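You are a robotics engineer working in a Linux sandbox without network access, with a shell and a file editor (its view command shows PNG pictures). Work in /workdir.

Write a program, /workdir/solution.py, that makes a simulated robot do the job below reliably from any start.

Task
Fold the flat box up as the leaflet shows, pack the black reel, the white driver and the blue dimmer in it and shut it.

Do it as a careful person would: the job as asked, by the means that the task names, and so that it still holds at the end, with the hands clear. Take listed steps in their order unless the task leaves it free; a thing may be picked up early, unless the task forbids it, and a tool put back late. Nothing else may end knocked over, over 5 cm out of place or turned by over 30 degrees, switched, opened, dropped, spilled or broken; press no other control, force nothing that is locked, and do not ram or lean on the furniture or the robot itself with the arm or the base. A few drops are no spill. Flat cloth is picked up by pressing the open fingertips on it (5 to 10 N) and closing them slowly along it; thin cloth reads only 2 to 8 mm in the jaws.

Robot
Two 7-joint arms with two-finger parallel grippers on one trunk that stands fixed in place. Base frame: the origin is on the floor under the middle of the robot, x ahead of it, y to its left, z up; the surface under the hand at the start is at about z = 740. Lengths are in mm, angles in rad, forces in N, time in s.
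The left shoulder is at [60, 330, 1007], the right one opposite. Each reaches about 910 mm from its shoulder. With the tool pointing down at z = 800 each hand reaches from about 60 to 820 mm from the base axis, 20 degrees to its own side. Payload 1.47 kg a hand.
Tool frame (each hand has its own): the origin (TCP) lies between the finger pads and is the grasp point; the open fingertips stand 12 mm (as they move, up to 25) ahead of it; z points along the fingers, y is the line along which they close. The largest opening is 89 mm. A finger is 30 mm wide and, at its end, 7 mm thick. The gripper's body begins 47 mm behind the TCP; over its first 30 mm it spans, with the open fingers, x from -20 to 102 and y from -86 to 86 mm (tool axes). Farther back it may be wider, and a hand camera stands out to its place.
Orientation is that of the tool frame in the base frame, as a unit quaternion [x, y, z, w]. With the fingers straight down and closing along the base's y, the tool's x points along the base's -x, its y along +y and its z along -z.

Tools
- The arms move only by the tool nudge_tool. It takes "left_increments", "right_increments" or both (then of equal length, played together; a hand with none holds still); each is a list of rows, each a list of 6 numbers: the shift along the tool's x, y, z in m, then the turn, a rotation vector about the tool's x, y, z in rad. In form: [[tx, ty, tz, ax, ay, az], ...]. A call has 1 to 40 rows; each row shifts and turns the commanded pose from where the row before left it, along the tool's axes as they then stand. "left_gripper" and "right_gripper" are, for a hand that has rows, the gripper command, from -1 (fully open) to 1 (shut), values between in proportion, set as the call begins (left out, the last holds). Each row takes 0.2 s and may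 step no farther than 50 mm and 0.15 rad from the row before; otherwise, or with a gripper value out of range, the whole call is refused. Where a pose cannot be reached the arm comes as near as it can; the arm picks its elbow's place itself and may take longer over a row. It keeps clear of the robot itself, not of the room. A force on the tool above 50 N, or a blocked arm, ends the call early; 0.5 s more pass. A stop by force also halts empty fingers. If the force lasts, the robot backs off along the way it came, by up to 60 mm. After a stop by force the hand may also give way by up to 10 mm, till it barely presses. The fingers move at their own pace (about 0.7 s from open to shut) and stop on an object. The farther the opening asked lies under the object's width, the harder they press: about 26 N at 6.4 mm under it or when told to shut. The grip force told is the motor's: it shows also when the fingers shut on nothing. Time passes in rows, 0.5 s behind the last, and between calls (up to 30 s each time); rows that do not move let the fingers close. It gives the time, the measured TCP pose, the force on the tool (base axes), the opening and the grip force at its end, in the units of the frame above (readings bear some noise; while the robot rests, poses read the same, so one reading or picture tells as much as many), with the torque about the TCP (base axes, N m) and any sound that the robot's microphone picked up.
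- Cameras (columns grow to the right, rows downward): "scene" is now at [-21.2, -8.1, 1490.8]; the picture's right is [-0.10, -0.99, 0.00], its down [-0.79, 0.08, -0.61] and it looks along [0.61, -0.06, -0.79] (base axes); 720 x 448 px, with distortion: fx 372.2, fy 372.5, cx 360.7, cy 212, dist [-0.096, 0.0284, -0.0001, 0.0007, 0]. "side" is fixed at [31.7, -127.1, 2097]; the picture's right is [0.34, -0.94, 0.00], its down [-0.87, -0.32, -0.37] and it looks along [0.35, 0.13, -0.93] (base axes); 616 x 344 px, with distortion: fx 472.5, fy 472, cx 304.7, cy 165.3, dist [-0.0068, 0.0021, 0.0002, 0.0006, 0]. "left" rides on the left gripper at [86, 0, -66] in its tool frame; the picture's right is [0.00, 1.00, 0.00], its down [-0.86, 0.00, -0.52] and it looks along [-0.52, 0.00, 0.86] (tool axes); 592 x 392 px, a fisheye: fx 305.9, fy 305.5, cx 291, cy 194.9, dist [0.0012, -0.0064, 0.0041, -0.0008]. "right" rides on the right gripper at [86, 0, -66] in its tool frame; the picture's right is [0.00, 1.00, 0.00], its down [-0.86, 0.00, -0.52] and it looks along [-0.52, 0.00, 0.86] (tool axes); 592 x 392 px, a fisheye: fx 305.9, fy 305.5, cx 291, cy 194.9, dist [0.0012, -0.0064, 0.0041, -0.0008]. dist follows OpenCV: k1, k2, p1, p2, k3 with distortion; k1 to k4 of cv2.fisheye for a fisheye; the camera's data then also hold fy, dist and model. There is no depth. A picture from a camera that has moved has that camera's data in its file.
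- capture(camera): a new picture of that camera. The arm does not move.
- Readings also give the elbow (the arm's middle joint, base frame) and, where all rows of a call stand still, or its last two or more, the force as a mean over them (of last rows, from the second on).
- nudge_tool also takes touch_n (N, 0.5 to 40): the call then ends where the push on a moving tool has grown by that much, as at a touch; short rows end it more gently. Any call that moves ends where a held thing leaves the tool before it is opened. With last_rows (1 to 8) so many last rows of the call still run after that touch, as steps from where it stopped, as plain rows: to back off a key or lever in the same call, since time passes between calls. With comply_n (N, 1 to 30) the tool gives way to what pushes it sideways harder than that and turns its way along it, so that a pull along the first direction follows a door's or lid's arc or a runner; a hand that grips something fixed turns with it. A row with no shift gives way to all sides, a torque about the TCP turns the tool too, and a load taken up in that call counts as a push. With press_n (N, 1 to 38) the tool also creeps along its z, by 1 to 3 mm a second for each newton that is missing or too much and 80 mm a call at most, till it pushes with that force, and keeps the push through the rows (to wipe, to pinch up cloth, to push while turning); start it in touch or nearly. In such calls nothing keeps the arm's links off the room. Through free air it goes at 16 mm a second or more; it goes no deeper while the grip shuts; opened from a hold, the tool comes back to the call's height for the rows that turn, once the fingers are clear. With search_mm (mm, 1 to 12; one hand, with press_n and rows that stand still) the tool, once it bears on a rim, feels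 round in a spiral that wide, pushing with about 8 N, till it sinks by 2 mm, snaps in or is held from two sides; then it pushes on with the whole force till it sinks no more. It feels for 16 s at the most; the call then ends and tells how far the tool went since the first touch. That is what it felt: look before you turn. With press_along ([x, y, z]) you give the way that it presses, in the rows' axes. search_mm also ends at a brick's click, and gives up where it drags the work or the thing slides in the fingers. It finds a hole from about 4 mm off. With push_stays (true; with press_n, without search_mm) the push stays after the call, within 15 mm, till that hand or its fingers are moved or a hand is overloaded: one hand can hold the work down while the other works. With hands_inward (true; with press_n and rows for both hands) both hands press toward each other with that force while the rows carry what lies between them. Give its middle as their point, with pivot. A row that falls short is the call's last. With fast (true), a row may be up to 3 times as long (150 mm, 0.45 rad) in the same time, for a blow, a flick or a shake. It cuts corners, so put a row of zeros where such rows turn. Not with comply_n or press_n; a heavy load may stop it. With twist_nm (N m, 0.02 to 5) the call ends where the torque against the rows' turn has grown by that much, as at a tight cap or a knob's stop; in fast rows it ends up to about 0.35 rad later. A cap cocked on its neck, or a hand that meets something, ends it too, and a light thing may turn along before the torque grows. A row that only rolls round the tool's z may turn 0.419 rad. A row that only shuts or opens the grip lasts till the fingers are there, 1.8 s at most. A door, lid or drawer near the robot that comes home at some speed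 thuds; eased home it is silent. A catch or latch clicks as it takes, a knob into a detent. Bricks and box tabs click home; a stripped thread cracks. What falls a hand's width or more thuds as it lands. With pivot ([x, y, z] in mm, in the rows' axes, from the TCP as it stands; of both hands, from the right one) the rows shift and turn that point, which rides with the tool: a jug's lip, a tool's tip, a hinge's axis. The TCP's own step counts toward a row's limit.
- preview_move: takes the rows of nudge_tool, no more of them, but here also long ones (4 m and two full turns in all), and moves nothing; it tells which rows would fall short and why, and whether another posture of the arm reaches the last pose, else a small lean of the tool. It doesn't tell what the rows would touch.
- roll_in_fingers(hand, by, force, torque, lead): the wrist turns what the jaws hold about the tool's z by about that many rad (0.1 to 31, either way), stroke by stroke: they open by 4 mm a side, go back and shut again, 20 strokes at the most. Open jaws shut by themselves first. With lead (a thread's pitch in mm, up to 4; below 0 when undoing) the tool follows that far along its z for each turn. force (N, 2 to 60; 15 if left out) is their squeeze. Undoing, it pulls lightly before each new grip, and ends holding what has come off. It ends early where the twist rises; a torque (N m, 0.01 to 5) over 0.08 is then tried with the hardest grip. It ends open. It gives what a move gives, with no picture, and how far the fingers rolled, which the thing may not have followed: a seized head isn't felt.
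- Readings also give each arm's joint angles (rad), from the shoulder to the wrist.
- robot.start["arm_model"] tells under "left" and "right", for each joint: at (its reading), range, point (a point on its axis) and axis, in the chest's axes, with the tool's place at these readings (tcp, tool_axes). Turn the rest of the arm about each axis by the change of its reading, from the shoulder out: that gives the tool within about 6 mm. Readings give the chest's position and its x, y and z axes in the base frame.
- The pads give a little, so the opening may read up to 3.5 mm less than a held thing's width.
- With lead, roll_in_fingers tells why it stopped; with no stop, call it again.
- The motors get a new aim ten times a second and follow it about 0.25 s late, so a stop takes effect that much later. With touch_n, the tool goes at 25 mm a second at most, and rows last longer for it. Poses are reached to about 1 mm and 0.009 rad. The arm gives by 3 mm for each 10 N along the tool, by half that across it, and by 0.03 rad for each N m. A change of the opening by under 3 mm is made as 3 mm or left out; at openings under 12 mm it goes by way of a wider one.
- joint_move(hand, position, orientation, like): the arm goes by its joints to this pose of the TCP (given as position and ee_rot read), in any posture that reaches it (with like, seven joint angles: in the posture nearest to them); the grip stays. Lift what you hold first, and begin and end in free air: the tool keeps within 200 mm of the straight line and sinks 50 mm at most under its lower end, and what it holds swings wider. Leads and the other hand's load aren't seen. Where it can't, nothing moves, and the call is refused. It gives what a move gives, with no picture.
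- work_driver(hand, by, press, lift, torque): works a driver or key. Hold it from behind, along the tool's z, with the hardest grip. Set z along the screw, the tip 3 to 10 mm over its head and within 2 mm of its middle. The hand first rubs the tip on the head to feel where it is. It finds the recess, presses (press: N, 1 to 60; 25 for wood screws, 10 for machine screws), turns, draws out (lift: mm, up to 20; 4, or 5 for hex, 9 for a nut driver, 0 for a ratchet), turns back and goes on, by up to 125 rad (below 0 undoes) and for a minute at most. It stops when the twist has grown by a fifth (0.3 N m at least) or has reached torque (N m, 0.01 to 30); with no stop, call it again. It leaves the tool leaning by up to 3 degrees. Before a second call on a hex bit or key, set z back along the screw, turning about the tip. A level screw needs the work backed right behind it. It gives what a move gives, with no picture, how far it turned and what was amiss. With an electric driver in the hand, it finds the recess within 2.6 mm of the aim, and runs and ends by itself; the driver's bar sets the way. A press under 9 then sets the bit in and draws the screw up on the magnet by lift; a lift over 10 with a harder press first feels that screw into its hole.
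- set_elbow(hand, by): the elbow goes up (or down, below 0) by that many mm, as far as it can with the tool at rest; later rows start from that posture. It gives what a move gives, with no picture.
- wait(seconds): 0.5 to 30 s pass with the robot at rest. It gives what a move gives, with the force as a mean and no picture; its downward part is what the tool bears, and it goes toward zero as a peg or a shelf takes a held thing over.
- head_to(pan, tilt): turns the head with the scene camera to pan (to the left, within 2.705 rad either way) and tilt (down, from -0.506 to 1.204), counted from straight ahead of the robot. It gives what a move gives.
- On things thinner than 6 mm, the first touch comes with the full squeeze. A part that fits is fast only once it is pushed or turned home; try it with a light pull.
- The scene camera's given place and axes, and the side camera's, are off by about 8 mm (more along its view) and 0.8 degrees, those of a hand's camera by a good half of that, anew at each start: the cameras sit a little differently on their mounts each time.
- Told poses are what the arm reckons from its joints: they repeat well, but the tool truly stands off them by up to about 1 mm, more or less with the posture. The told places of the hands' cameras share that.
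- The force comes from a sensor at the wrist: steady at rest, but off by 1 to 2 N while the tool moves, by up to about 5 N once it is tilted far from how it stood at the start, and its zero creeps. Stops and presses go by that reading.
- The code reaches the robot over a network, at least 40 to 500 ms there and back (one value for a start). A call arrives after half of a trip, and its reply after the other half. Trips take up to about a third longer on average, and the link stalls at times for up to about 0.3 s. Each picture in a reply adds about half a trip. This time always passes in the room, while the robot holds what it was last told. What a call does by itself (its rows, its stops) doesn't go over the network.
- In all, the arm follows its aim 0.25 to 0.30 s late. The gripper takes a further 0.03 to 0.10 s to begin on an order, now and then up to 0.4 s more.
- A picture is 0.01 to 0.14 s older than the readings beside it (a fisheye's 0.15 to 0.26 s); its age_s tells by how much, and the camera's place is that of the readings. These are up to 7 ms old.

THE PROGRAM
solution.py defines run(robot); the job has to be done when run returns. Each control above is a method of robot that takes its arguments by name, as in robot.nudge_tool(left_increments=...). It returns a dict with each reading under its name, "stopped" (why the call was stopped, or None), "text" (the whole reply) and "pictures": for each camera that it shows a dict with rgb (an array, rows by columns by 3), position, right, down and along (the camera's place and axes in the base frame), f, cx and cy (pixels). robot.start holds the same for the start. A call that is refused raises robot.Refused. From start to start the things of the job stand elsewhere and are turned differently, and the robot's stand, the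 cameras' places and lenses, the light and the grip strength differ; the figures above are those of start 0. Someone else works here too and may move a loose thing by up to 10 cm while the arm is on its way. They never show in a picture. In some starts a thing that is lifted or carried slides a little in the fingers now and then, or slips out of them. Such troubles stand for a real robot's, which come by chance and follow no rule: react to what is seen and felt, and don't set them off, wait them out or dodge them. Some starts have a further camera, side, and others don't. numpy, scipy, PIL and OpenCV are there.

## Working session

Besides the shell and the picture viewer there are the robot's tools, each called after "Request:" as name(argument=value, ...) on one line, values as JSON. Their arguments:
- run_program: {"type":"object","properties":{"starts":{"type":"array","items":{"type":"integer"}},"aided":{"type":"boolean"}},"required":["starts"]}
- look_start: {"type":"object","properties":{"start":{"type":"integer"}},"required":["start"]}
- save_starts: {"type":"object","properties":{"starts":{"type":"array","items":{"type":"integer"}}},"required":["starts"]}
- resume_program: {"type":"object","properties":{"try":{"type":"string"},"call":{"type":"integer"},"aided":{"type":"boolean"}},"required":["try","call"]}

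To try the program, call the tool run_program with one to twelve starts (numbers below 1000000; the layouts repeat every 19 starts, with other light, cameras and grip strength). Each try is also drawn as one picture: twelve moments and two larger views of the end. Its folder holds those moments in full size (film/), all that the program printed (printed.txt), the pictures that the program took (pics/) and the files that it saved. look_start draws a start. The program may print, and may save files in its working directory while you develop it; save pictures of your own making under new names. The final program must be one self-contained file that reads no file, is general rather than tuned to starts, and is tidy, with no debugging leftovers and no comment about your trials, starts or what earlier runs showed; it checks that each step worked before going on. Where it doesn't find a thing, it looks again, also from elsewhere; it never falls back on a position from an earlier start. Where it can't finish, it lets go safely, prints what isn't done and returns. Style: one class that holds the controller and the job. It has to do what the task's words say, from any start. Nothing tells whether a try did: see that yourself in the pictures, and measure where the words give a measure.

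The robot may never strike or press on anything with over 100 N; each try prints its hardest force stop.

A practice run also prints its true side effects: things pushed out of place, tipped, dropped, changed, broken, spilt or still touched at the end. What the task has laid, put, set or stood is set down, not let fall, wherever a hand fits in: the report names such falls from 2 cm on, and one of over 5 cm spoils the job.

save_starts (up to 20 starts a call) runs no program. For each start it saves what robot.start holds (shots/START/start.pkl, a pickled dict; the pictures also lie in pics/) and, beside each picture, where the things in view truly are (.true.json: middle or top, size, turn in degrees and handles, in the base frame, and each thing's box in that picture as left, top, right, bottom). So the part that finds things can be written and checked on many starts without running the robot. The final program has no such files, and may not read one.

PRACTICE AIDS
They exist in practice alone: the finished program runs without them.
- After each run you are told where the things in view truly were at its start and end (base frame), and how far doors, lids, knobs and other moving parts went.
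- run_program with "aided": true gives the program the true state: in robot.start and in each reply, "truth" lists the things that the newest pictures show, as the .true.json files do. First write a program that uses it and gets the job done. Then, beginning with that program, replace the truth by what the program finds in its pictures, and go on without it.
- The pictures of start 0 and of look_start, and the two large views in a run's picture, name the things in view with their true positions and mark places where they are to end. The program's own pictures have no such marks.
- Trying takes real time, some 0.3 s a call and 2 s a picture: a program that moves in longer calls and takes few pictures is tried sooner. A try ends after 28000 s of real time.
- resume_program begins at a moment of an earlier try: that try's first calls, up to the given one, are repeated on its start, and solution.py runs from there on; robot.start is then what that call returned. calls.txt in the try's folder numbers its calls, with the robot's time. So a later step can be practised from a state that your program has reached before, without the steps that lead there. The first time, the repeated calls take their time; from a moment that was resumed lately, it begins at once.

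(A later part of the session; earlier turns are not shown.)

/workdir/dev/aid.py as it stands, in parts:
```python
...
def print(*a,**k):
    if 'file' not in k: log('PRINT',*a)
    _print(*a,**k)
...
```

```bash
cd /workdir && cat dev/src/4_job.py; cat dev/aid.py
```

```text
    def make_room(self, steps):
        """Slides the box, and moves things aside, until the first step can be done; tells in which way."""
        for tries_left in range(6, -1, -1):
            self.survey()
            margins = [min(self.way_margin(way, self.pose[None], self.loose_items())[0], 20) for way in steps[0].ways]
            if max(margins) >= 0 or not tries_left:
                break
            goal, margin = self.best_place(steps, self.loose_items())
            if margin < 4 and self.loose_items():
                free_goal, free_margin = self.best_place(steps, {})
                if free_margin > margin + 4:
                    self.move_aside(free_goal)
                    continue
            if margin < max(margins) + 2:
                break
            self.slide(goal)
        if max(margins) < -7:
            raise RuntimeError("there is no room for the hands")
        return steps[0].ways[int(np.argmax(margins))]

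    @staticmethod
    def hold(hand, point, tilt, force=30):
        return SimpleNamespace(hand=hand, point=(*point, CARD)[:3], tilt=lean(hand, tilt), force=force)

    @staticmethod
    def reach(hand, spin, opening, *stops):
        """Outer stops (point, tilt) of a working hand's path, beginning with the place where it waits."""
        return SimpleNamespace(hand=hand, spin=spin, opening=opening, stops=stops)

    def take_stand(self, way):
        """Brings the hands over the box, looks at it again and holds it down."""
        if way.holds:
            self.travel({hold.hand: self.frame(180).at((*hold.point[:2], HOVER), tilt=hold.tilt)
                         for hold in way.holds}, 0)
        for reach in way.reaches:
            point, tilt = reach.stops[0]
            self.travel({reach.hand: self.frame(reach.spin).at(point, tip(reach.opening), tilt)}, reach.opening)
        self.track(HANDS)
        if way.holds:
            self.press(way.holds)

    def sliding_way(self):
        return SimpleNamespace(holds=[self.hold("right", (0, -30), 18, 15), self.hold("left", (0, 160), 10, 15)],
                               reaches=[])

    def slide(self, goal):
        """Slides the box along the table under two fingers."""
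        self.take_stand(self.sliding_way())
        change = goal - self.pose
        change *= 1 + min(1.0, 7 / norm(change * (1, 1, 1.7)))
        centre = placed((0, 0, 0), self.pose)
        self.move({hand: [(centre + (*change[:2] * t, 0) + rz(change[2] * t).apply(position - centre),
                           rz(change[2] * t) * rotation) for t in (0.25, 0.5, 0.75, 1)]
                   for hand, (position, rotation) in self.aim.items()}, step=10)

    # ------------------------------------------------------------------ folding

    def lifting_way(self, panel, length, offset, hand, spin, opening, hold, gap=7):
        """A panel is lifted at its free edge, length from its crease and offset along it."""
        outward, crease = np.array(PANELS[panel][1]), PANELS[panel][2]
        origin = outward * crease + np.abs(outward[::-1]) * offset
        outside = origin + outward * (length + gap + 15)
        stops = ((*outside, HOVER), UPRIGHT), ((*outside, 0), UPRIGHT), ((*origin - 15 * outward, 20), UPRIGHT)
        return SimpleNamespace(holds=[hold] if hold else [], reaches=[self.reach(hand, spin, opening, *stops)],
                               panel=panel, length=length, gap=gap, hand=hand, opening=opening,
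                               axes=(spin, origin, np.degrees(np.arctan2(*-outward[::-1]))))

    def get_under(self, way):
        """Walks the open fingers under the edge of a flat panel; tells how far off the edge was.

        The panel lies toward -x of the working axes.  One finger lifts the edge a little by
        friction, the other stays on the table and takes it over from below.
        """
        hand, axes, half = way.hand, self.frame(*way.axes), way.opening / 2 + 2
        first, second = tip(way.opening, 15, half), tip(way.opening, 15, -half)
        askew, x = rz(-4) * rx(-1), -way.length - way.gap
        self.move({hand: [axes.at((x, half, 100), first, askew), axes.at((x, half, 4), first, askew)]}, step=25)
        self.move({hand: [axes.at((x + 1, half, -1.5), first, askew)]}, step=3)
        for _ in range(4):
            if axes.push(hand)[2] < -1.5:
                break
            self.shift(hand, (0, 0, -1.2))
        ground = axes.where(hand, first)[2]

        x = 2 - way.length
        for _ in range(6):
            self.move({hand: [axes.at((x, half, ground + 0.5), first, askew)]}, step=3)
            if axes.push(hand)[0] > 7:
                break
            x += min(0.8 * (8 - axes.push(hand)[0]), 4)
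        off = axes.where(hand, first)[0] + way.length
        if abs(off) > 6:
            raise RuntimeError("the fingers missed the edge of the " + way.panel)

        rock = rx(np.degrees(5.3 / (2 * half)))
        self.move({hand: [axes.at((x + 0.5, half, ground + 7.5), first, rz(-4) * rock)]}, step=2, rest=1)
        self.move({hand: [axes.at((x + 0.5, half, ground + 7.5), first, rock),
                          axes.at((x + 0.5, -half, ground + 2.2), second, rz(6) * rock),
                          axes.at((x + 1, -half, ground + 6.2), second, rz(6))]}, step=2)
        return off

    def swing_up(self, way):
        """Swings a panel upright on the fingers' edges; tells how far off its crease was."""
        hand, axes, length = way.hand, self.frame(*way.axes), way.length
        angle, off = self.fold[way.panel], 0
        flat = angle < np.degrees(8 / length)
        if flat:
            angle, off = np.degrees(13 / length), self.get_under(way)

        def on_edge(a, away=0):
            radius = length - (6 * (1 - a / 110) if length < 60 else 6 * min(1, a / 1.4 / angle) + a / 15)
            point = (off * (1 if length < 150 else cos(a)) - radius * cos(a) - away, 0,
                     2 + radius * sin(a) - 10 * (a / 90) ** 2)
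            return axes.at(point, tip(way.opening, 15, above=5), ry(-min(a - angle + 5, 15)))

        if not flat:
            self.move({hand: [on_edge(angle, length * (1 - cos(angle)) + way.gap + 6)]}, step=20)
        self.move({hand: [on_edge(a) for a in np.linspace(angle, 90, 8 + int(length / 35))]},
                  step=4 if length < 60 else 6)
        return off

    def crease_upright(self, way, radius, wait):
        """Folds a panel far over and holds it there, so that it springs back to upright."""
        off = self.swing_up(way)
        hand, axes, edge = way.hand, self.frame(*way.axes), tip(way.opening, 15)
        points = [np.array([off - radius * cos(a) - 1.5 * sin(a), 0, 1.5 + radius * sin(a) - 1.5 * cos(a)])
                  for a in np.linspace(90, self.overfold[way.panel], 5)]
        path = [axes.at(point, edge, ry(-6)) for point in points]
        self.move({hand: path}, step=8)
        aim = points[-1]
        for _ in range(6):
            short = points[-1] - axes.where(hand, edge)
            if short[2] > -0.7 or axes.push(hand)[2] < -25:
                break
            aim = aim + 1.3 * short
            self.move({hand: [axes.at(aim, edge, ry(-6))]}, step=4)
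        self.call("wait", seconds=wait)
        self.move({hand: path[::-1] + [axes.at((-25, 0, 40), edge), axes.at((-25, 0, HOVER), edge)]}, step=15)
        self.fold[way.panel] = 95.0

    def is_upright(self, panel):
        """Measures a side or a wing; if it sprang back too far, the next try folds it farther."""
        end, kind = panel.split()
        ears = [f"{end} {which} ear" for which in ("front", "back")] if kind == "side" else []
        views = [self.survey(), self.look_down("left", (0, 0 if ears else 190))]
        for name in [panel] + ears:
            self.read_hinges(views[1:], {name: range(0, 110, 3) if name == panel else range(-70, 30, 4)})
        self.fit(views, [panel] + ears)
        if self.fold[panel] > 70:
            self.overfold[panel] = min(self.overfold[panel] + (93 if ears else 89) - self.fold[panel], 170)
        return self.fold[panel] >= 89.5

    @staticmethod
    def ear_stop(ear, angle):
        """Where the shut fingers stand, and how they lean, to push an ear to an angle."""
        signs = np.array([ENDS[ear.split()[0]], PANELS[ear][1][1]])
        behind = np.array([cos(angle), sin(angle)])
        point = (81.5, 83.2) + 40 * np.array([-sin(angle), cos(angle)]) + behind * (1.5 + np.abs(behind) @ (15, 6))
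        x, y = behind * signs
        return (*point * signs, 11), Rotation.from_rotvec(np.radians(12) * np.array([-y, x, 0]))

    def ear_way(self, ear, spin):
        hand = "left" if "back" in ear else "right"
        hold = self.hold("right", (0, -130), 15, 15) if hand == "left" else self.hold("left", (0, 45), 35)
        stops = [self.ear_stop(ear, angle) for angle in (-50, 0, 90, 163)]
        waiting = ((*stops[0][0][:2], HOVER), stops[0][1])
        return SimpleNamespace(holds=[hold], reaches=[self.reach(hand, spin, 0, waiting, *stops)],
                               panel=ear, hand=hand, spin=spin)

    def fold_ear(self, way):
        """Sweeps an ear far inward; after a front ear, nudges its side wall square again."""
        hand, axes = way.hand, self.frame(way.spin)
        stops = [self.ear_stop(way.panel, a) for a in np.linspace(min(self.fold[way.panel] - 15, -30), 163, 13)]
        path = [axes.at(point, tilt=tilt) for point, tilt in stops]
        over = [axes.at((*point[:2], 70), tilt=tilt) for point, tilt in stops]
        self.move({hand: [over[0], path[0]]}, step=20, rest=0)
        self.move({hand: path[1:]}, step=10, rest=17)
        self.move({hand: path[-2:5:-1] + [over[6]]}, step=20, rest=0)
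        self.fold[way.panel] = 92.0
        if "front" in way.panel:
            sign = ENDS[way.panel.split()[0]]
            self.move({hand: [axes.at((sign * x, -60, z), tip(0, -15 * sign))
                              for x, z in ((97, 70), (97, 35), (79.5, 35), (97, 35))]}, step=8)

    def is_ear_in(self, ear):
        side = PANELS[ear][0]
        views = [self.survey(), self.look_down("left", (-60 * PANELS[side][1][0], 60 * PANELS[ear][1][1]), 240)]
        self.read_hinges(views[1:], {ear: range(-68, 93, 8)})
        self.fit(views, [side])
        return self.fold[ear] > 60

    def front_way(self):
        way = self.lifting_way("front wall", 105, 0, "right", -90, 70, self.hold("left", (0, 45), 35))
        way.later = [self.reach("right", 180, 40, ((0, -199, 36), rx(35)), ((0, -104, 64), rx(55)),
                                ((0, -78, 58), rx(55)), ((0, -68, 20), UPRIGHT))]
        return way

    def roll_front(self, way):
        """Raises the front wall, rolls the inner wall over between the jaws and presses its tabs home."""
        if self.fold["front wall"] < 30:
            self.swing_up(way)
            self.shift("right", rz(self.pose[2]).apply((0, -70, 15)), rest=0)
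            self.shift("right", (0, 0, 55), rest=0)
            self.fold["front wall"] = 45.0
        axes = self.frame(180)

        def jaws(y, z, tilt, opening=40):
            return axes.at((0, y, z), tip(opening, y=-opening / 2), rx(tilt))

        lower = 12 if self.fold["wall top"] + self.fold["inner wall"] > 40 else 0
        self.travel({"right": jaws(-215, 130, 35)}, 40)
        self.move({"right": [jaws(-215, 25, 35)]}, rest=0)
        self.move({"right": [jaws(-175, 35 - lower, 40), jaws(-115, 48 - 1.5 * lower, 55)]}, step=10)
        self.move({"right": [jaws(-100, 46 - lower, 55), jaws(-89, 42, 55)]}, step=5)
        self.move({"right": [jaws(-88, 40, 25), jaws(-88, 36, 0)]}, step=5, turn=4.5)
        for opening, z in ((40, 26), (32, 20), (24, 16), (24, 4.5), (18, 4.5), (14, 4.5), (10, 4.5), (0, 4.5)):
            self.move({"right": [jaws(-88, z, 0, max(opening, 10))]}, opening, step=3, rest=3)
        self.fold.update({"front wall": 90.0, "wall top": 85.0, "inner wall": 95.0})
        self.grip("right", 30)
        self.move({"right": [axes.at((0, -80, WALL_HEIGHT + 15))]}, step=15, rest=0)
        self.grip("right", 0)
        self.press([self.hold("right", (0, -80, WALL_HEIGHT + 1), 0, 22)])
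        self.call("wait", seconds=5)

    def is_front_locked(self):
        self.park()
        views = [self.picture("scene"), self.look_down("right", (0, -20))]
        if self.clicks < 2:
            self.read_hinges(views, {"front wall": range(0, 91, 6), "wall top": range(0, 86, 17),
                                     "inner wall": range(0, 96, 19)})
        self.fit(views, ["front wall"])
        return self.clicks >= 2 and self.fold["front wall"] > 84

    def crease_flap(self, way):
        """Creases the flap only to upright: its spring against the inner wall will keep the lid shut."""
        self.swing_up(way)
        self.shift(way.hand, rz(self.pose[2]).apply((0, 40, 10)), rest=0)
        self.fold["flap"] = 45.0

    def is_flap_creased(self):
        views = [self.survey(), self.look_down("left", (0, 270))]
        self.read_hinges(views[1:], {"flap": range(0, 90, 3)})
        self.fit(views, ["flap"])
        return self.fold["flap"] > 30

    def lid_way(self):
        way = self.lifting_way("back wall", 214, 0, "left", 270, 70, None, gap=42)
        way.reaches[0].stops = (*way.reaches[0].stops[:2], ((0, 100, 190), rx(-15)), ((0, 45, 170), rx(-15)))
        way.reaches.append(self.reach("right", 180, 30, ((0, -83, HOVER), UPRIGHT), ((0, -83, 12), UPRIGHT)))
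        return way

    @staticmethod
    def on_lid(wall, lid, distance):
        """The point on the lid's outer face at a distance from its crease."""
        return np.array([0, 86.5 + 49.3 * cos(wall) + distance * cos(wall + lid) + 1.5 * sin(wall + lid),
                         1.5 + 49.3 * sin(wall) + distance * sin(wall + lid) - 1.5 * cos(wall + lid)])

    def raise_back(self, way):
        """Holds the box by its front wall and swings the back wall up with the lid."""
        box = self.frame(180)
        if self.move({"right": [box.at((0, -83, 60)), box.at((0, -83, 12))]}, touch_n=8):
            raise RuntimeError("the fingers met the front wall's top")
        if not 5 < self.grip("right", 0) < 14:
            raise RuntimeError("the front wall is not in the jaws")
        self.track(HANDS)
        self.swing_up(way)
        axes, edge = self.frame(*way.axes), tip(way.opening, 15)
        upright, (_, y, z) = self.aim["left"], self.on_lid(90, 25, 135)
        self.move({"left": [axes.at((86.5 - y, 0, z), edge, ry(-15))]}, step=8)
        self.call("wait", seconds=15)
        self.move({"left": [upright, axes.at((-160, 0, 200), edge), axes.at((-170, 0, 250), edge)]}, step=15)
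        self.fold.update({"back wall": 35.0, "lid": 22.0})

    def measure_lid(self):
        self.park()
        views = [self.picture("scene"), self.look_down("right", (0, -40), 330)]
        self.read_hinges(views, {"back wall": range(0, 91, 6), "lid": range(0, 97, 6)})
        self.fit(views, ["back wall", "lid"])
        return views

    def is_back_up(self):
        self.measure_lid()
< truncated lines 283-322 >
...sp) + grasp[1] / 2 < -10:
            raise RuntimeError(f"the hand cannot get at the {name}")
        return grasp

    def grasp_pose(self, name, pose, spin, tilt, height=0):
        return self.frame(180, turn=spin - 180, box=pose).at((0, 0, 2.5 + 15 * sin(tilt) + height),
                                                             tip(ITEMS[name].size[1]), ry(-tilt))

    def pick(self, name):
        """Takes a thing in the right hand after a close look; tells the hand's tilt."""
        seen, width = self.look_for(name), ITEMS[name].size[1]
        floor = 0 if name in self.loose_items() else CARD
        spin, tilt = self.choose_grasp(name)
        self.travel({"right": self.grasp_pose(name, seen, spin, tilt, 80)}, WIDEST)
        pose = self.find_item(self.picture("right"), name, seen, 30, 0.8, floor)
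        if pose is None or norm(pose[:2] - seen[:2]) > 15 or abs(wrap(2 * (pose[2] - seen[2]))) > 50:
            raise RuntimeError(f"the {name} is no longer where it was")
        pose[2] = seen[2] + wrap(2 * (pose[2] - seen[2])) / 2
        self.move({"right": [self.grasp_pose(name, pose, spin, tilt, 60)]}, width + 18)
        if self.move({"right": [self.grasp_pose(name, pose, spin, tilt, floor)]}, touch_n=7):
            raise RuntimeError(f"the fingers met something on their way down to the {name}")
        if abs(self.grip("right", width - 7) - width + 1) > 3.5:
            self.grip("right", width + 18)
            raise RuntimeError(f"the {name} is not in the jaws")
        self.carrying = True
        return tilt

    def set_down(self, floor):
        """Lowers what the right hand holds until it rests, and opens the jaws."""
        drop = self.tool("right")[0][2] - TABLE - floor - 18
        touched = self.shift("right", (0, 0, -drop), step=3, touch_n=4)
        self.carrying = False
        self.grip("right", self.state["right_grip_width"] + 13)
        self.rise("right")
        if not touched:
            raise RuntimeError("no floor was felt under the hand")

    def carry(self, name, goal, tilt, height):
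        """Carries a thing to above a pose, first drawing back from the leaflet."""
        target = self.grasp_pose(name, goal, 180, tilt, height)
        position, rotation = self.aim["right"]
        self.move({"right": [(np.r_[position[:2], target[0][2]], rotation)]}, step=12)
        corner = np.r_[min(position[0], target[0][0] + 40), min(position[1], target[0][1]), target[0][2]]
        self.travel({"right": (corner, target[1])}, step=25)
        self.travel({"right": target}, step=25)
        if abs(self.state["right_grip_width"] - ITEMS[name].size[1] + 1) > 3.5:
            raise RuntimeError(f"the {name} slipped out of the jaws")

    def move_aside(self, box):
        """Moves the thing that is nearest to a box pose to a free spot farther off."""
        loose = self.loose_items()
        front = placed((0, -140, 0), box)[:2]
        name = min(loose, key=lambda item: norm(loose[item][:2] - front))
        start = np.r_[loose.pop(name)[:2], TABLE]
        spots = self.cells[self.room[..., 0] > 60][::7]
        reach = norm(spots[:, :2] - self.shoulder["right"][:2])
        spots = spots[(reach > 300) & (reach < 620) & (spots[:, 1] < min(front[1], self.pose[1] - 140) - 260)
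                      & (self.clearance(spots[:, None], 0, loose) > 100)]
        if not len(spots):
            raise RuntimeError(f"there is no free spot for the {name}")
        self.carry(name, (*spots[norm(spots - start).argmin(), :2], 0), self.pick(name), 30)
        self.set_down(0)

    def pack(self, name, _way):
        tilt = self.pick(name)

        def slot():
            return (*placed((*ITEMS[name].place, 0), self.pose)[:2], self.pose[2])

        self.carry(name, slot(), tilt, WALL_HEIGHT + 16)
        self.track(("scene", "right"))
        self.move({"right": [self.grasp_pose(name, slot(), 180, tilt, WALL_HEIGHT)]}, step=12)
        self.set_down(CARD)

    def is_packed(self, name):
        self.survey()
        found = self.find_item(self.look_down("right", (0, -10)), name, self.pose, 70, 1, CARD)
        if found is None:
            return False
        self.items[name] = found
        length, width, _ = ITEMS[name].size
        axes = np.abs(rz(0 if name == "black reel" else found[2] - self.pose[2]).as_matrix()[:2, :2])
        return np.max(np.abs(self.in_box(found) - (0, 2)) + axes @ (length / 2, width / 2)) < 69

    # ------------------------------------------------------------------ shutting

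    def shutting_way(self):
        stops = ((0, 300, 230), rx(-25)), ((0, 250, 90), rx(-25)), ((0, -20, 125), rx(-25)), ((0, 50, 45), rx(-10))
        return SimpleNamespace(holds=[self.hold("right", (0, -81, WALL_HEIGHT), 60, 15)],
                               reaches=[self.reach("left", 180, 0, *stops)],
                               later=[self.reach("right", 180, 0, ((0, -125, 62), rx(60)))])

    def shut(self, _way):
        """The left hand swings the lid over and presses it home while the right tucks the flap in."""
        box = self.frame(180)

        def pushing(wall, lid):
            return box.at(self.on_lid(wall, lid, 135), tip(y=-4), rx(-25))

        def astride(lid, back=0):
            """One finger of the open hand backs the back wall, the other bears on the lid."""
            spans = np.array([self.on_lid(90, lid, distance) for distance in np.arange(20, 100, 0.5)]) - (0, 88, 38)
            _, y, z = spans[np.abs(norm(spans) - 81).argmin()]
            return box.at((0, 88 + back, 38), tip(80, y=40), rx(-np.degrees(np.arctan2(z, -y))))

        def tucking(y, z):
            return box.at((0, y, z), tip(y=4.5), rx(50))

        self.move({"left": [pushing(30, 0)]}, rest=0)
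        self.move({"left": [pushing(*angles) for angles in
                            ((40, 10), (60, 15), (75, 20), (90, 25), (90, 35), (90, 45), (90, 55))]}, step=10)
        self.move({"left": [box.at(self.on_lid(90, 55, 100), tip(80, y=-41), rx(-25))]}, 80, step=5)
        self.move({"left": [astride(58, 10), astride(64)]}, step=6)
        self.move({"right": [box.at((0, y, 62), tilt=rx(60)) for y in (-86, -125)] + [tucking(-120, 92)]}, step=10)
        self.move({"left": [astride(71)]}, step=4)
        self.move({"right": [tucking(-88, 83)]}, step=5)
        self.insist({"left": astride(71), "right": tucking(-73, 77)})
        for lid, z in ((76, 67), (81, 63)):
            self.move({hand: [(position + self.aim[hand][0] - self.tool(hand)[0], rotation)]
                       for hand, (position, rotation) in zip(HANDS, (astride(lid), tucking(-73.5, z)))}, step=3)
        self.move({"left": [astride(82)], "right": [tucking(-100, 66)]}, step=4)
        self.move({"left": [astride(91)]}, step=3, turn=1.7)
        self.fold.update({"back wall": 88.0, "lid": 92.0, "flap": 88.0})
        self.shift("left", rz(self.pose[2]).apply((0, 15, 15)), step=4)

    def is_shut(self):
        self.call("wait", seconds=5)
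        views = self.measure_lid()
        self.read_hinges(views, {"flap": range(16, 89, 8)})
        return self.fold["back wall"] > 82 and self.fold["back wall"] + self.fold["lid"] > 177 and self.fold["flap"] > 70

    # ------------------------------------------------------------------ the job

    def steps(self):
        """The job in the leaflet's order: what is done, in which ways it can be, how, and how it is checked."""
        def step(name, ways, act, check):
            return SimpleNamespace(name=name, ways=ways, act=act, check=check)

        spins = {"near": (180, 0), "far": (0, 180)}
        for end, sign in ENDS.items():
            panel = end + " side"
            ways = [self.lifting_way(panel, 48.5, 35 * SIDE[hand], hand, spin, 50,
                                     self.hold(OTHER[hand], (-30 * sign, -20 * SIDE[hand]), 30))
                    for spin in spins[end] for hand in HANDS[::-1]]
            yield step("fold up the " + panel, ways, partial(self.crease_upright, radius=35, wait=20),
                       partial(self.is_upright, panel))
        for which, end in itertools.product(("back", "front"), ("far", "near")):
            ear = f"{end} {which} ear"
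            yield step("fold in the " + ear, [self.ear_way(ear, spin) for spin in spins[end]], self.fold_ear,
                       partial(self.is_ear_in, ear))
        yield step("roll the front wall over", [self.front_way()], self.roll_front, self.is_front_locked)
        for end, sign in ENDS.items():
            panel = end + " wing"
            ways = [self.lifting_way(panel, 40.4, 243, "left", spin, 46, self.hold("right", (-30 * sign, 192), 28))
                    for spin in spins[end]]
            yield step("fold up the " + panel, ways, partial(self.crease_upright, radius=29, wait=3),
                       partial(self.is_upright, panel))
        yield step("crease the flap", [self.lifting_way("flap", 40, 0, "left", 270, 50, self.hold("right", (0, 190), 33))],
                   self.crease_flap, self.is_flap_creased)

        # With the lid up the box cannot be slid, so it needs room for all that follows by then.
        last, raising = self.shutting_way(), self.lid_way()
        raising.later = last.reaches + last.later + [
            self.reach("right", 180, 50, *(((*item.place, z), UPRIGHT) for item in ITEMS.values() for z in (8, 80)))]
        yield step("raise the back wall", [raising], self.raise_back, self.is_back_up)
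        for name in ITEMS:
            yield step("pack the " + name, [], partial(self.pack, name), partial(self.is_packed, name))
        yield step("shut the lid", [last], self.shut, self.is_shut)

    def attempt(self, steps):
        """Tries the first of the steps once and tells whether it worked."""
        step, way = steps[0], None
        try:
            if step.ways:
                self.survey()
                way = self.make_room(steps) if self.fold["back wall"] < 10 else step.ways[0]
                self.take_stand(way)
            step.act(way)
        except RuntimeError as trouble:
            print(f"While trying to {step.name}: {trouble}")
            self.let_go()
        self.park(sorted(HANDS, key=lambda hand: way is not None and hand in [hold.hand for hold in way.holds]))
        return step.check()

    def let_go(self):
        if self.carrying and self.state["right_grip_force"] > 5:
            self.set_down(0)
        self.carrying = False

    def run(self):
        todo = list(self.steps())
        try:
            self.call("head_to", pan=0.1, tilt=0.98)
            self.calibrate()
            while todo:
                if not any(self.attempt([step for step in todo if step.ways or step is todo[0]]) for _ in range(4)):
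                    raise RuntimeError("it did not work in four tries")
                todo.pop(0)
            print("The box is folded, packed and shut.")
        except (RuntimeError, self.robot.Refused) as trouble:
            print(f"Stopped: {trouble}. Not done: {', '.join(step.name for step in todo)}.")
            self.let_go()
            self.park()


def run(robot):
    BoxJob(robot).run()


import time, traceback, pickle
np.set_printoptions(precision=1,suppress=True,linewidth=250)
LOG=open('log.txt','w'); FULL=open('full.txt','w')
def log(*a,full=False):
    print(*a,file=FULL); FULL.flush()
    if not full: print(*a,file=LOG); LOG.flush()
def short(n): return ''.join(w[0] for w in n.split()).upper()+('g' if 'wing' in n else '')
class Dev(BoxJob):
    n=0; T={}; last={}
    def call(s,control,**kw):
        r=super().call(control,**kw); s.n+=1
        tr=r.get('truth')
        if tr is not None: s.T.update({t['name']:t for t in (tr['things'] if isinstance(tr,dict) else tr)})
        extra=[l[:150] for l in r['text'].split('\n') if not l.startswith(('left_','right_','clock','chest','head','left joint','right joint')) and 'as much as was asked' not in l]
        if (extra and control!='capture') or r.get('stopped'): log('  !',s.n,extra,full=(not r.get('stopped') or not extra or 'held thing' in r['text'] and not s.carrying) and 'heard' not in r['text'] and 'reach' not in r['text'])
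        if s.pose is not None:
            f=s.frame(180); o=''
            for h in HANDS:
                p,R=s.tool(h); w=s.state[h+'_grip_width']
                if p[2]<TABLE+230: o+=' %s%s F%s w%.1f'%(h[0].upper(),rz(-s.pose[2]).apply(p-R.apply(tip(w))-placed((0,0,0),s.pose)),f.push(h),w)
            who=[x.name for x in traceback.extract_stack() if x.name not in('call','move','shift','grip','picture','<listcomp>')][-1]
            log(s.n,who,o,s.changes(),full=True)
        return r
    def tf(s): return {n[9:].replace('left','near').replace('right','far').replace('lid wing','wing').replace('lid flap','flap'):t['now'] for n,t in s.T.items() if 'now' in t}
    def tp(s):
        t=s.T.get('flat box'); return np.r_[t['centre'][:2],t['yaw']] if t else np.zeros(3)
    def changes(s):
        o=[]
        for n,a in s.tf().items():
            if abs(a-s.last.get(n,0))>=.7: o.append('%s=%.0f'%(short(n),a)); s.last[n]=a
        if str(s.tp())!=s.last.get('p'): s.last['p']=str(s.tp()); o.append(s.last['p'])
        return ' '.join(o)
    def travel(s,goals,*a,**k):
        try: super().travel(goals,*a,**k)
        finally:
            for h,(p,R) in goals.items():
                log('   J',h[0],np.degrees(s.state[h+'_joint angles']).round(),np.round(s.posture(h,p,*R.as_matrix().T[::2])),'e%.1f'%norm(s.tool(h)[0]-p),full=True)
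    def slide(s,goal):
        log(s.n,'slide',s.pose,'->',goal); super().slide(goal)
    def make_room(s,steps):
        w=super().make_room(steps)
        log(s.n,'  at',s.pose,'err',s.pose-s.tp() if s.T else '','margins',np.round([s.way_margin(x,s.pose[None],s.loose_items())[0] for x in steps[0].ways]),full=True)
        return w
    def attempt(s,steps):
        pickle.dump({k:getattr(s,k) for k in ('pose','fold','mount','overfold','items','grey','clicks')}|{'step':steps[0].name},open('state_%d.pkl'%s.n,'wb'))
        n=s.n; ok=super().attempt(steps); T=s.tf()
        o=' '.join('%s%.0f/%.0f'%(short(k),a,T.get(k,0)) for k,a in s.fold.items() if abs(a-s.last.get('e'+k,0))>1 or abs(T.get(k,0)-s.last.get('t'+k,0))>1)
        for k,a in s.fold.items(): s.last['e'+k]=a; s.last['t'+k]=T.get(k,0)
        log('%d-%d'%(n,s.n),steps[0].name.split()[-1],'' if ok else 'FAILED',o)
        if not ok:
            s.fails=getattr(s,'fails',0)+1
            if s.fails>MAXFAIL: raise SystemError('dev stop')
        return ok
    def steps(s):
        S=list(super().steps())
        return S[[x.name for x in S].index(RESUME['step']):] if RESUME else S
    def calibrate(s):
        if RESUME: s.__dict__.update(RESUME); return
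        super().calibrate(); log(s.n,'calib',s.pose,s.tp())
_print=print
def print(*a,**k):
    if 'file' not in k: log('PRINT',*a)
    _print(*a,**k)
def run(robot):
    j=Dev(robot)
    try: j.run()
    except Exception: log(traceback.format_exc()[-900:])
    log('end',j.state['clock'])
```

```bash
cd /workdir && sed -n 280,326p dev/src/4_job.py; cat dev/b.py dev/f.sh dev/l.sh dev/m.py dev/ed.py dev/t4.py; ls runs | tail -8; ls runs/032_start0 runs/032_start0/pics | head -80
```

```text
    def is_back_up(self):
        self.measure_lid()
        return self.fold["back wall"] + self.fold["lid"] > 38

    # ------------------------------------------------------------------ packing

    def in_box(self, pose):
        return rz(-self.pose[2]).apply((*pose[:2] - self.pose[:2], 0))[:2]

    def loose_items(self):
        return {name: pose for name, pose in self.items.items() if np.abs(self.in_box(pose)).max() > 80}

    def look_for(self, name):
        """Finds a thing with the head camera or, failing that, with the right hand's."""
        self.survey()
        for point in ((0, -20), (0, -260), (130, -260), (-60, -420), (120, -420)):
            if name in self.items:
                break
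            found = self.find_item(self.look_down("right", point, 330), name, placed((*point, 0), self.pose), 250, 2)
            if found is not None:
                self.items[name] = found
        if name not in self.items:
            raise RuntimeError(f"the {name} is not to be seen")
        return self.items[name]

    def choose_grasp(self, name):
        """The spin on the thing and the tilt with which the right hand has the most room."""
        pose, opening = self.items[name], ITEMS[name].size[1] + 18
        others = {other: place for other, place in self.items.items() if other != name}
        centres, radii = self.hand_shape(opening)
        walls = placed(self.rim(self.fold)[0], self.pose)

        def merit(grasp):
            spin, tilt = grasp
            position, rotation = self.grasp_pose(name, pose, spin, tilt)
            gap = np.min(norm((position + rotation.apply(centres))[:, None] - walls).min(1) - radii)
            margin = min(self.margin("right", self.grasp_pose(name, (0, 0, 0), spin, tilt, height), opening,
                                     pose[None], others)[0] for height in (5, 80))
            return min(margin, gap, 25) - tilt / 2 - abs(wrap(pose[2] + spin - 180)) / 100

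        grasp = max(itertools.product(range(0, 360, 20 if name == "black reel" else 180), (0, 20)), key=merit)
        if merit(grasp) + grasp[1] / 2 < -10:
            raise RuntimeError(f"the hand cannot get at the {name}")
        return grasp

    def grasp_pose(self, name, pose, spin, tilt, height=0):
# b.py            -> final solution.py ; b.py dev [maxfail] [state.pkl] -> with logging
import sys,glob,py_compile
s=''.join(open(f).read() for f in sorted(glob.glob('/workdir/dev/src/*.py')))
if len(sys.argv)>1:
    s+=open('/workdir/dev/aid.py').read()+'MAXFAIL=%s\n'%(sys.argv[2] if len(sys.argv)>2 else 99)
    s+='RESUME=pickle.loads(%r)\n'%open(sys.argv[3],'rb').read() if len(sys.argv)>3 else 'RESUME=None\n'
open('/workdir/solution.py','w').write(s); py_compile.compile('/workdir/solution.py',doraise=True)
# f.sh RUNGLOB from to
awk -v a=$2 -v b=$3 '$1~/^[0-9]+$/{n=$1} n>=a&&n<=b' /workdir/runs/$1/full.txt | sed 's/  */ /g; s/\[ /[/g' | cut -c1-200
for d in $(ls -d /workdir/runs/* | tail -${1:-1}); do echo $d; cut -c1-230 $d/log.txt; done
import sys,glob,cv2,numpy as np,os
# montage: m.py [run-prefix|-] glob cols scale
run=sorted(glob.glob('/workdir/runs/'+(sys.argv[1] if sys.argv[1]!='-' else '')+'*'))[-1]
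fs=[f for f in sorted(glob.glob(run+'/pics/'+sys.argv[2]+'.png')) if not os.path.basename(f).startswith('000')]
if len(sys.argv)>5: fs=eval('fs['+sys.argv[5]+']') if ':' in sys.argv[5] else [fs[int(i)] for i in sys.argv[5].split(',')]
c=int(sys.argv[3]); s=float(sys.argv[4]); ims=[]
for f in fs:
    im=cv2.imread(f)
    if 'left' in f or 'right' in f: im=im[::-1,::-1]
    im=cv2.resize(im,(int(592*s),int(392*s)),interpolation=cv2.INTER_AREA if s<1 else cv2.INTER_CUBIC)
    im=(255*(im/255.)**0.75).astype('u1')
    cv2.putText(im,os.path.basename(f)[:-4],(5,15),0,0.5,(0,0,255),1); ims.append(im)
while len(ims)%c: ims.append(ims[0]*0)
cv2.imwrite('/workdir/dev/a.png',np.vstack([np.hstack(ims[i:i+c]) for i in range(0,len(ims),c)]))
import glob
def rep(a,b,n=1):
    fs=[f for f in sorted(glob.glob('/workdir/dev/src/*.py')) if a in open(f).read()]
    assert fs, 'not found: '+a[:70]
    assert n is None or sum(open(f).read().count(a) for f in fs)==n, 'count: '+a[:70]
    for f in fs: s=open(f).read(); open(f,'w').write(s.replace(a,b))
def method(name,text):
    import re
    for f in sorted(glob.glob('/workdir/dev/src/*.py')):
        s=open(f).read(); m=re.search(r'(    @staticmethod\n)?    def %s\('%name,s) 
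        while m and s[m.start()-1:m.start()] not in ('\n',''): m=re.compile(r'(    @staticmethod\n)?    def %s\('%name).search(s,m.end())
        if m:
            e=re.compile(r'^(    def |    @|    # ---|\ndef )',re.M).search(s,m.end()); e=e.start() if e else len(s)
            open(f,'w').write(s[:m.start()]+(text.strip('\n')+'\n\n' if text else '')+s[e:]); return
    raise KeyError(name)
import pickle,time,sys,glob
sys.path.insert(0,'/workdir/dev')
from tr import truth
from cam import load
exec(''.join(open(f).read() for f in sorted(glob.glob('/workdir/dev/src/*.py'))))
np.set_printoptions(precision=0,suppress=True,linewidth=200)
def new(i=0): return BoxJob(SimpleNamespace(start=pickle.load(open(f'/workdir/shots/{i}/start.pkl','rb'))))
if __name__=='__main__':
    ims=[]
    for f in sys.argv[1:]:
        j=new(); v=j.develop('scene',load(f)); t=time.time()
        j.find_box(v); j.fit([v],reaches=(20,10,5,3,2)); j.find_items(v); j.map_room(v)
        print(f,j.pose,round(j.overlap(v),2),list(j.items.values()),round(time.time()-t,1))
        im=np.clip(sample(v['colour'],j.project(v,j.cells),0)*110,0,255).astype('u1')[:,:,::-1].copy()
        for k,c in enumerate(((0,255,0),(0,0,255),(255,0,0))): im[abs(j.room[...,k]-4)<3]=c
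        for p in j.items.values(): cv2.circle(im,(int((p[1]+700)/4),int((p[0]-100)/4)),12,(0,255,255),1)
        ims.append(im[::-1,::-1])
    while len(ims)%4: ims.append(ims[0]*0)
    cv2.imwrite('dev/a.png',np.vstack([np.hstack(ims[i:i+4]) for i in range(0,len(ims),4)]))
029_start22
029_start29
030_start7
031_start7
032_start0
032_start1
032_start2
032_start8
runs/032_start0:
calls.txt
film
film.png
full.txt
log.txt
pics
printed.txt
solution.py
state_111.pkl
state_132.pkl
state_24.pkl
state_54.pkl
state_88.pkl

runs/032_start0/pics:
000_left.json
000_left.png
000_right.json
000_right.png
000_scene.json
000_scene.png
000_side.json
000_side.png
006_scene.json
006_scene.png
009_left.json
009_left.png
011_left.json
011_left.png
014_left.json
014_left.png
017_left.json
017_left.png
021_right.json
021_right.png
023_right.json
023_right.png
026_right.json
026_right.png
029_right.json
029_right.png
031_scene.json
031_scene.png
032_scene.json
032_scene.png
036_left.json
036_left.png
037_right.json
037_right.png
067_scene.json
067_scene.png
069_left.json
069_left.png
072_scene.json
072_scene.png
076_left.json
076_left.png
077_right.json
077_right.png
108_scene.json
108_scene.png
110_left.json
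110_left.png
112_scene.json
112_scene.png
115_left.json
115_left.png
116_right.json
116_right.png
133_scene.json
133_scene.png
135_left.json
135_left.png
137_scene.json
137_scene.png
140_left.json
140_left.png
141_right.json
141_right.png
```

```bash
cd /workdir && cat runs/032_start0/log.txt | cut -c1-160 | head -12; python3 dev/m.py 032_start0 '13[35]_*' 2 1.3
```

```text
24 calib [504.  103.1  33.7] [503. 103.  34.]
24-54 side  NS93/95 NFE-38/-41 NBE-39/-41
54-88 side  FS95/96 FFE-46/-44 FBE-45/-44
88-111 ear FAILED FS89/90 FBE-36/94
111-132 ear FAILED FBE-36/96
132-153 ear FAILED 
Traceback (most recent call last):
  File "solution.py", line 1335, in run
    try: j.run()
         ~~~~~^^
  File "solution.py", line 1256, in run
    if not any(self.attempt([step for step in todo if step.ways or step is todo[0]]) for _ in range(4)):
```

View /workdir/dev/a.png

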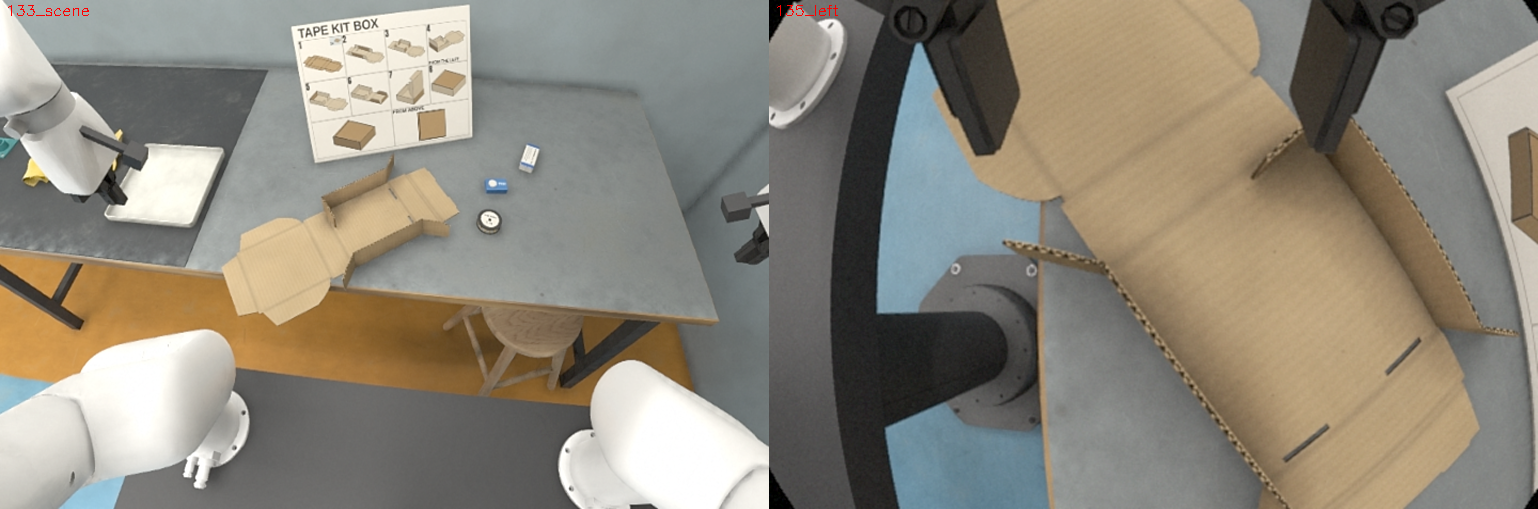

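```bash
cd /workdir && grep -v "^  File\|^    " runs/032_start8/log.txt | cut -c1-260 | head -60; python3 - <<'E'
import cv2,numpy as np,glob
fs=['runs/032_start8/pics/000_scene.png']+glob.glob('runs/032_start8/pics/000_side.png')+sorted(glob.glob('runs/032_start8/film/*'))[1:3]
print(fs)
cv2.imwrite('dev/a.png',np.hstack([cv2.resize(cv2.imread(f),(560,350)) for f in fs[:3]]))
E
```

```text
  ! 2 ['the right forearm leant on something, up to 18 N', 'stops so far: 1', 'stopped in row 11 (right hand): the arm was blocked (forearm on something outside); the commanded pose is now the measured one']
  ! 4 ['the right forearm leant on something, up to 52 N', 'hardest press of base, trunk or arm so far: 51 N', 'stops so far: 2', 'stopped (right hand): the arm was blocked (forearm on something outside); the commanded pose is now the measured one']
  ! 14 ['the right forearm leant on something, up to 64 N', 'hardest press of base, trunk or arm so far: 60 N', 'stops so far: 3', 'stopped in row 5 (right hand): the arm was blocked (forearm on something outside); the commanded pose is now the measured one']
26 calib [485.1 221.1  20.9] [485. 221.  21.]
27 slide [485.1 221.1  20.9] -> [525.1 197.1  24. ]
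26-72 side  NS94/95 NFE-39/-41 NBE-39/-41
72-107 side  FS95/96 FFE-45/-44 FBE-44/-44
109 slide [527.  201.7  25. ] -> [431.  285.7 -12. ]
  ! 123 ['the right forearm leant on something, up to 34 N', 'hardest press of base, trunk or arm so far: 60 N', 'stops so far: 4', 'stopped in row 18 (right hand): the arm was blocked; the commanded pose is now the measured one']
126 slide [455.5 277.2  -1.4] -> [439.5 217.2 -18. ]
107-160 ear  FS89/90 FBE92/94
160-181 ear  NS92/90 NBE92/93
  ! 192 ['hardest press of base, trunk or arm so far: 60 N', 'stops so far: 4']
196 slide [446.  223.5 -15.3] -> [470.  103.5 -12. ]
181-233 ear  FS91/92 FFE92/93
233-256 ear  NS89/90 NFE92/95
  ! 297 ['heard: click, click', 'hardest press of base, trunk or arm so far: 60 N', 'stops so far: 4']
  ! 307 ['the right forearm leant on something, up to 31 N', 'hardest press of base, trunk or arm so far: 60 N', 'stops so far: 5', 'stopped in row 14 (right hand): the arm was blocked (forearm on something outside); the commanded pose is now the measured one'
256-312 over  FW87/89 WT85/89 IW95/90 NFE92/90 FFE92/90
312-343 wing  NWg93/96
345 slide [477.5 115.6 -13.3] -> [429.5 115.6   0. ]
343-388 wing  FWg95/97
388-417 flap  F45/44
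PRINT While trying to raise the back wall: the fingers missed the edge of the back wall
417-441 wall FAILED F45/52
441-467 wall  BW26/29 L35/31
  ! 481 ['hardest press of base, trunk or arm so far: 60 N', 'stops so far: 5']
467-487 reel  
  ! 501 ['hardest press of base, trunk or arm so far: 60 N', 'stops so far: 5']
487-507 driver  
  ! 521 ['hardest press of base, trunk or arm so far: 60 N', 'stops so far: 5']
507-527 dimmer  
  ! 539 ['hardest press of base, trunk or arm so far: 60 N', 'stops so far: 6, the hardest at 65 N', 'stopped in row 34 (left hand): the force on the tool passed its limit at 65 N (the readings are from after the stop); the commanded pose is now the me']
PRINT While trying to shut the lid: stopped in row 34 (left hand): the force on the tool passed its limit at 65 N (the readings are from after the stop); the commanded pose is now the measured one
527-546 lid FAILED BW30/31 L34/31 F56/52 NS89/92
546-580 lid  BW88/88 L91/93 F88/86 NBE92/90 FBE92/90
PRINT The box is folded, packed and shut.
end 1422.0
['runs/032_start8/pics/000_scene.png', 'runs/032_start8/pics/000_side.png', 'runs/032_start8/film/01_101s.png', 'runs/032_start8/film/02_217s.png']
```

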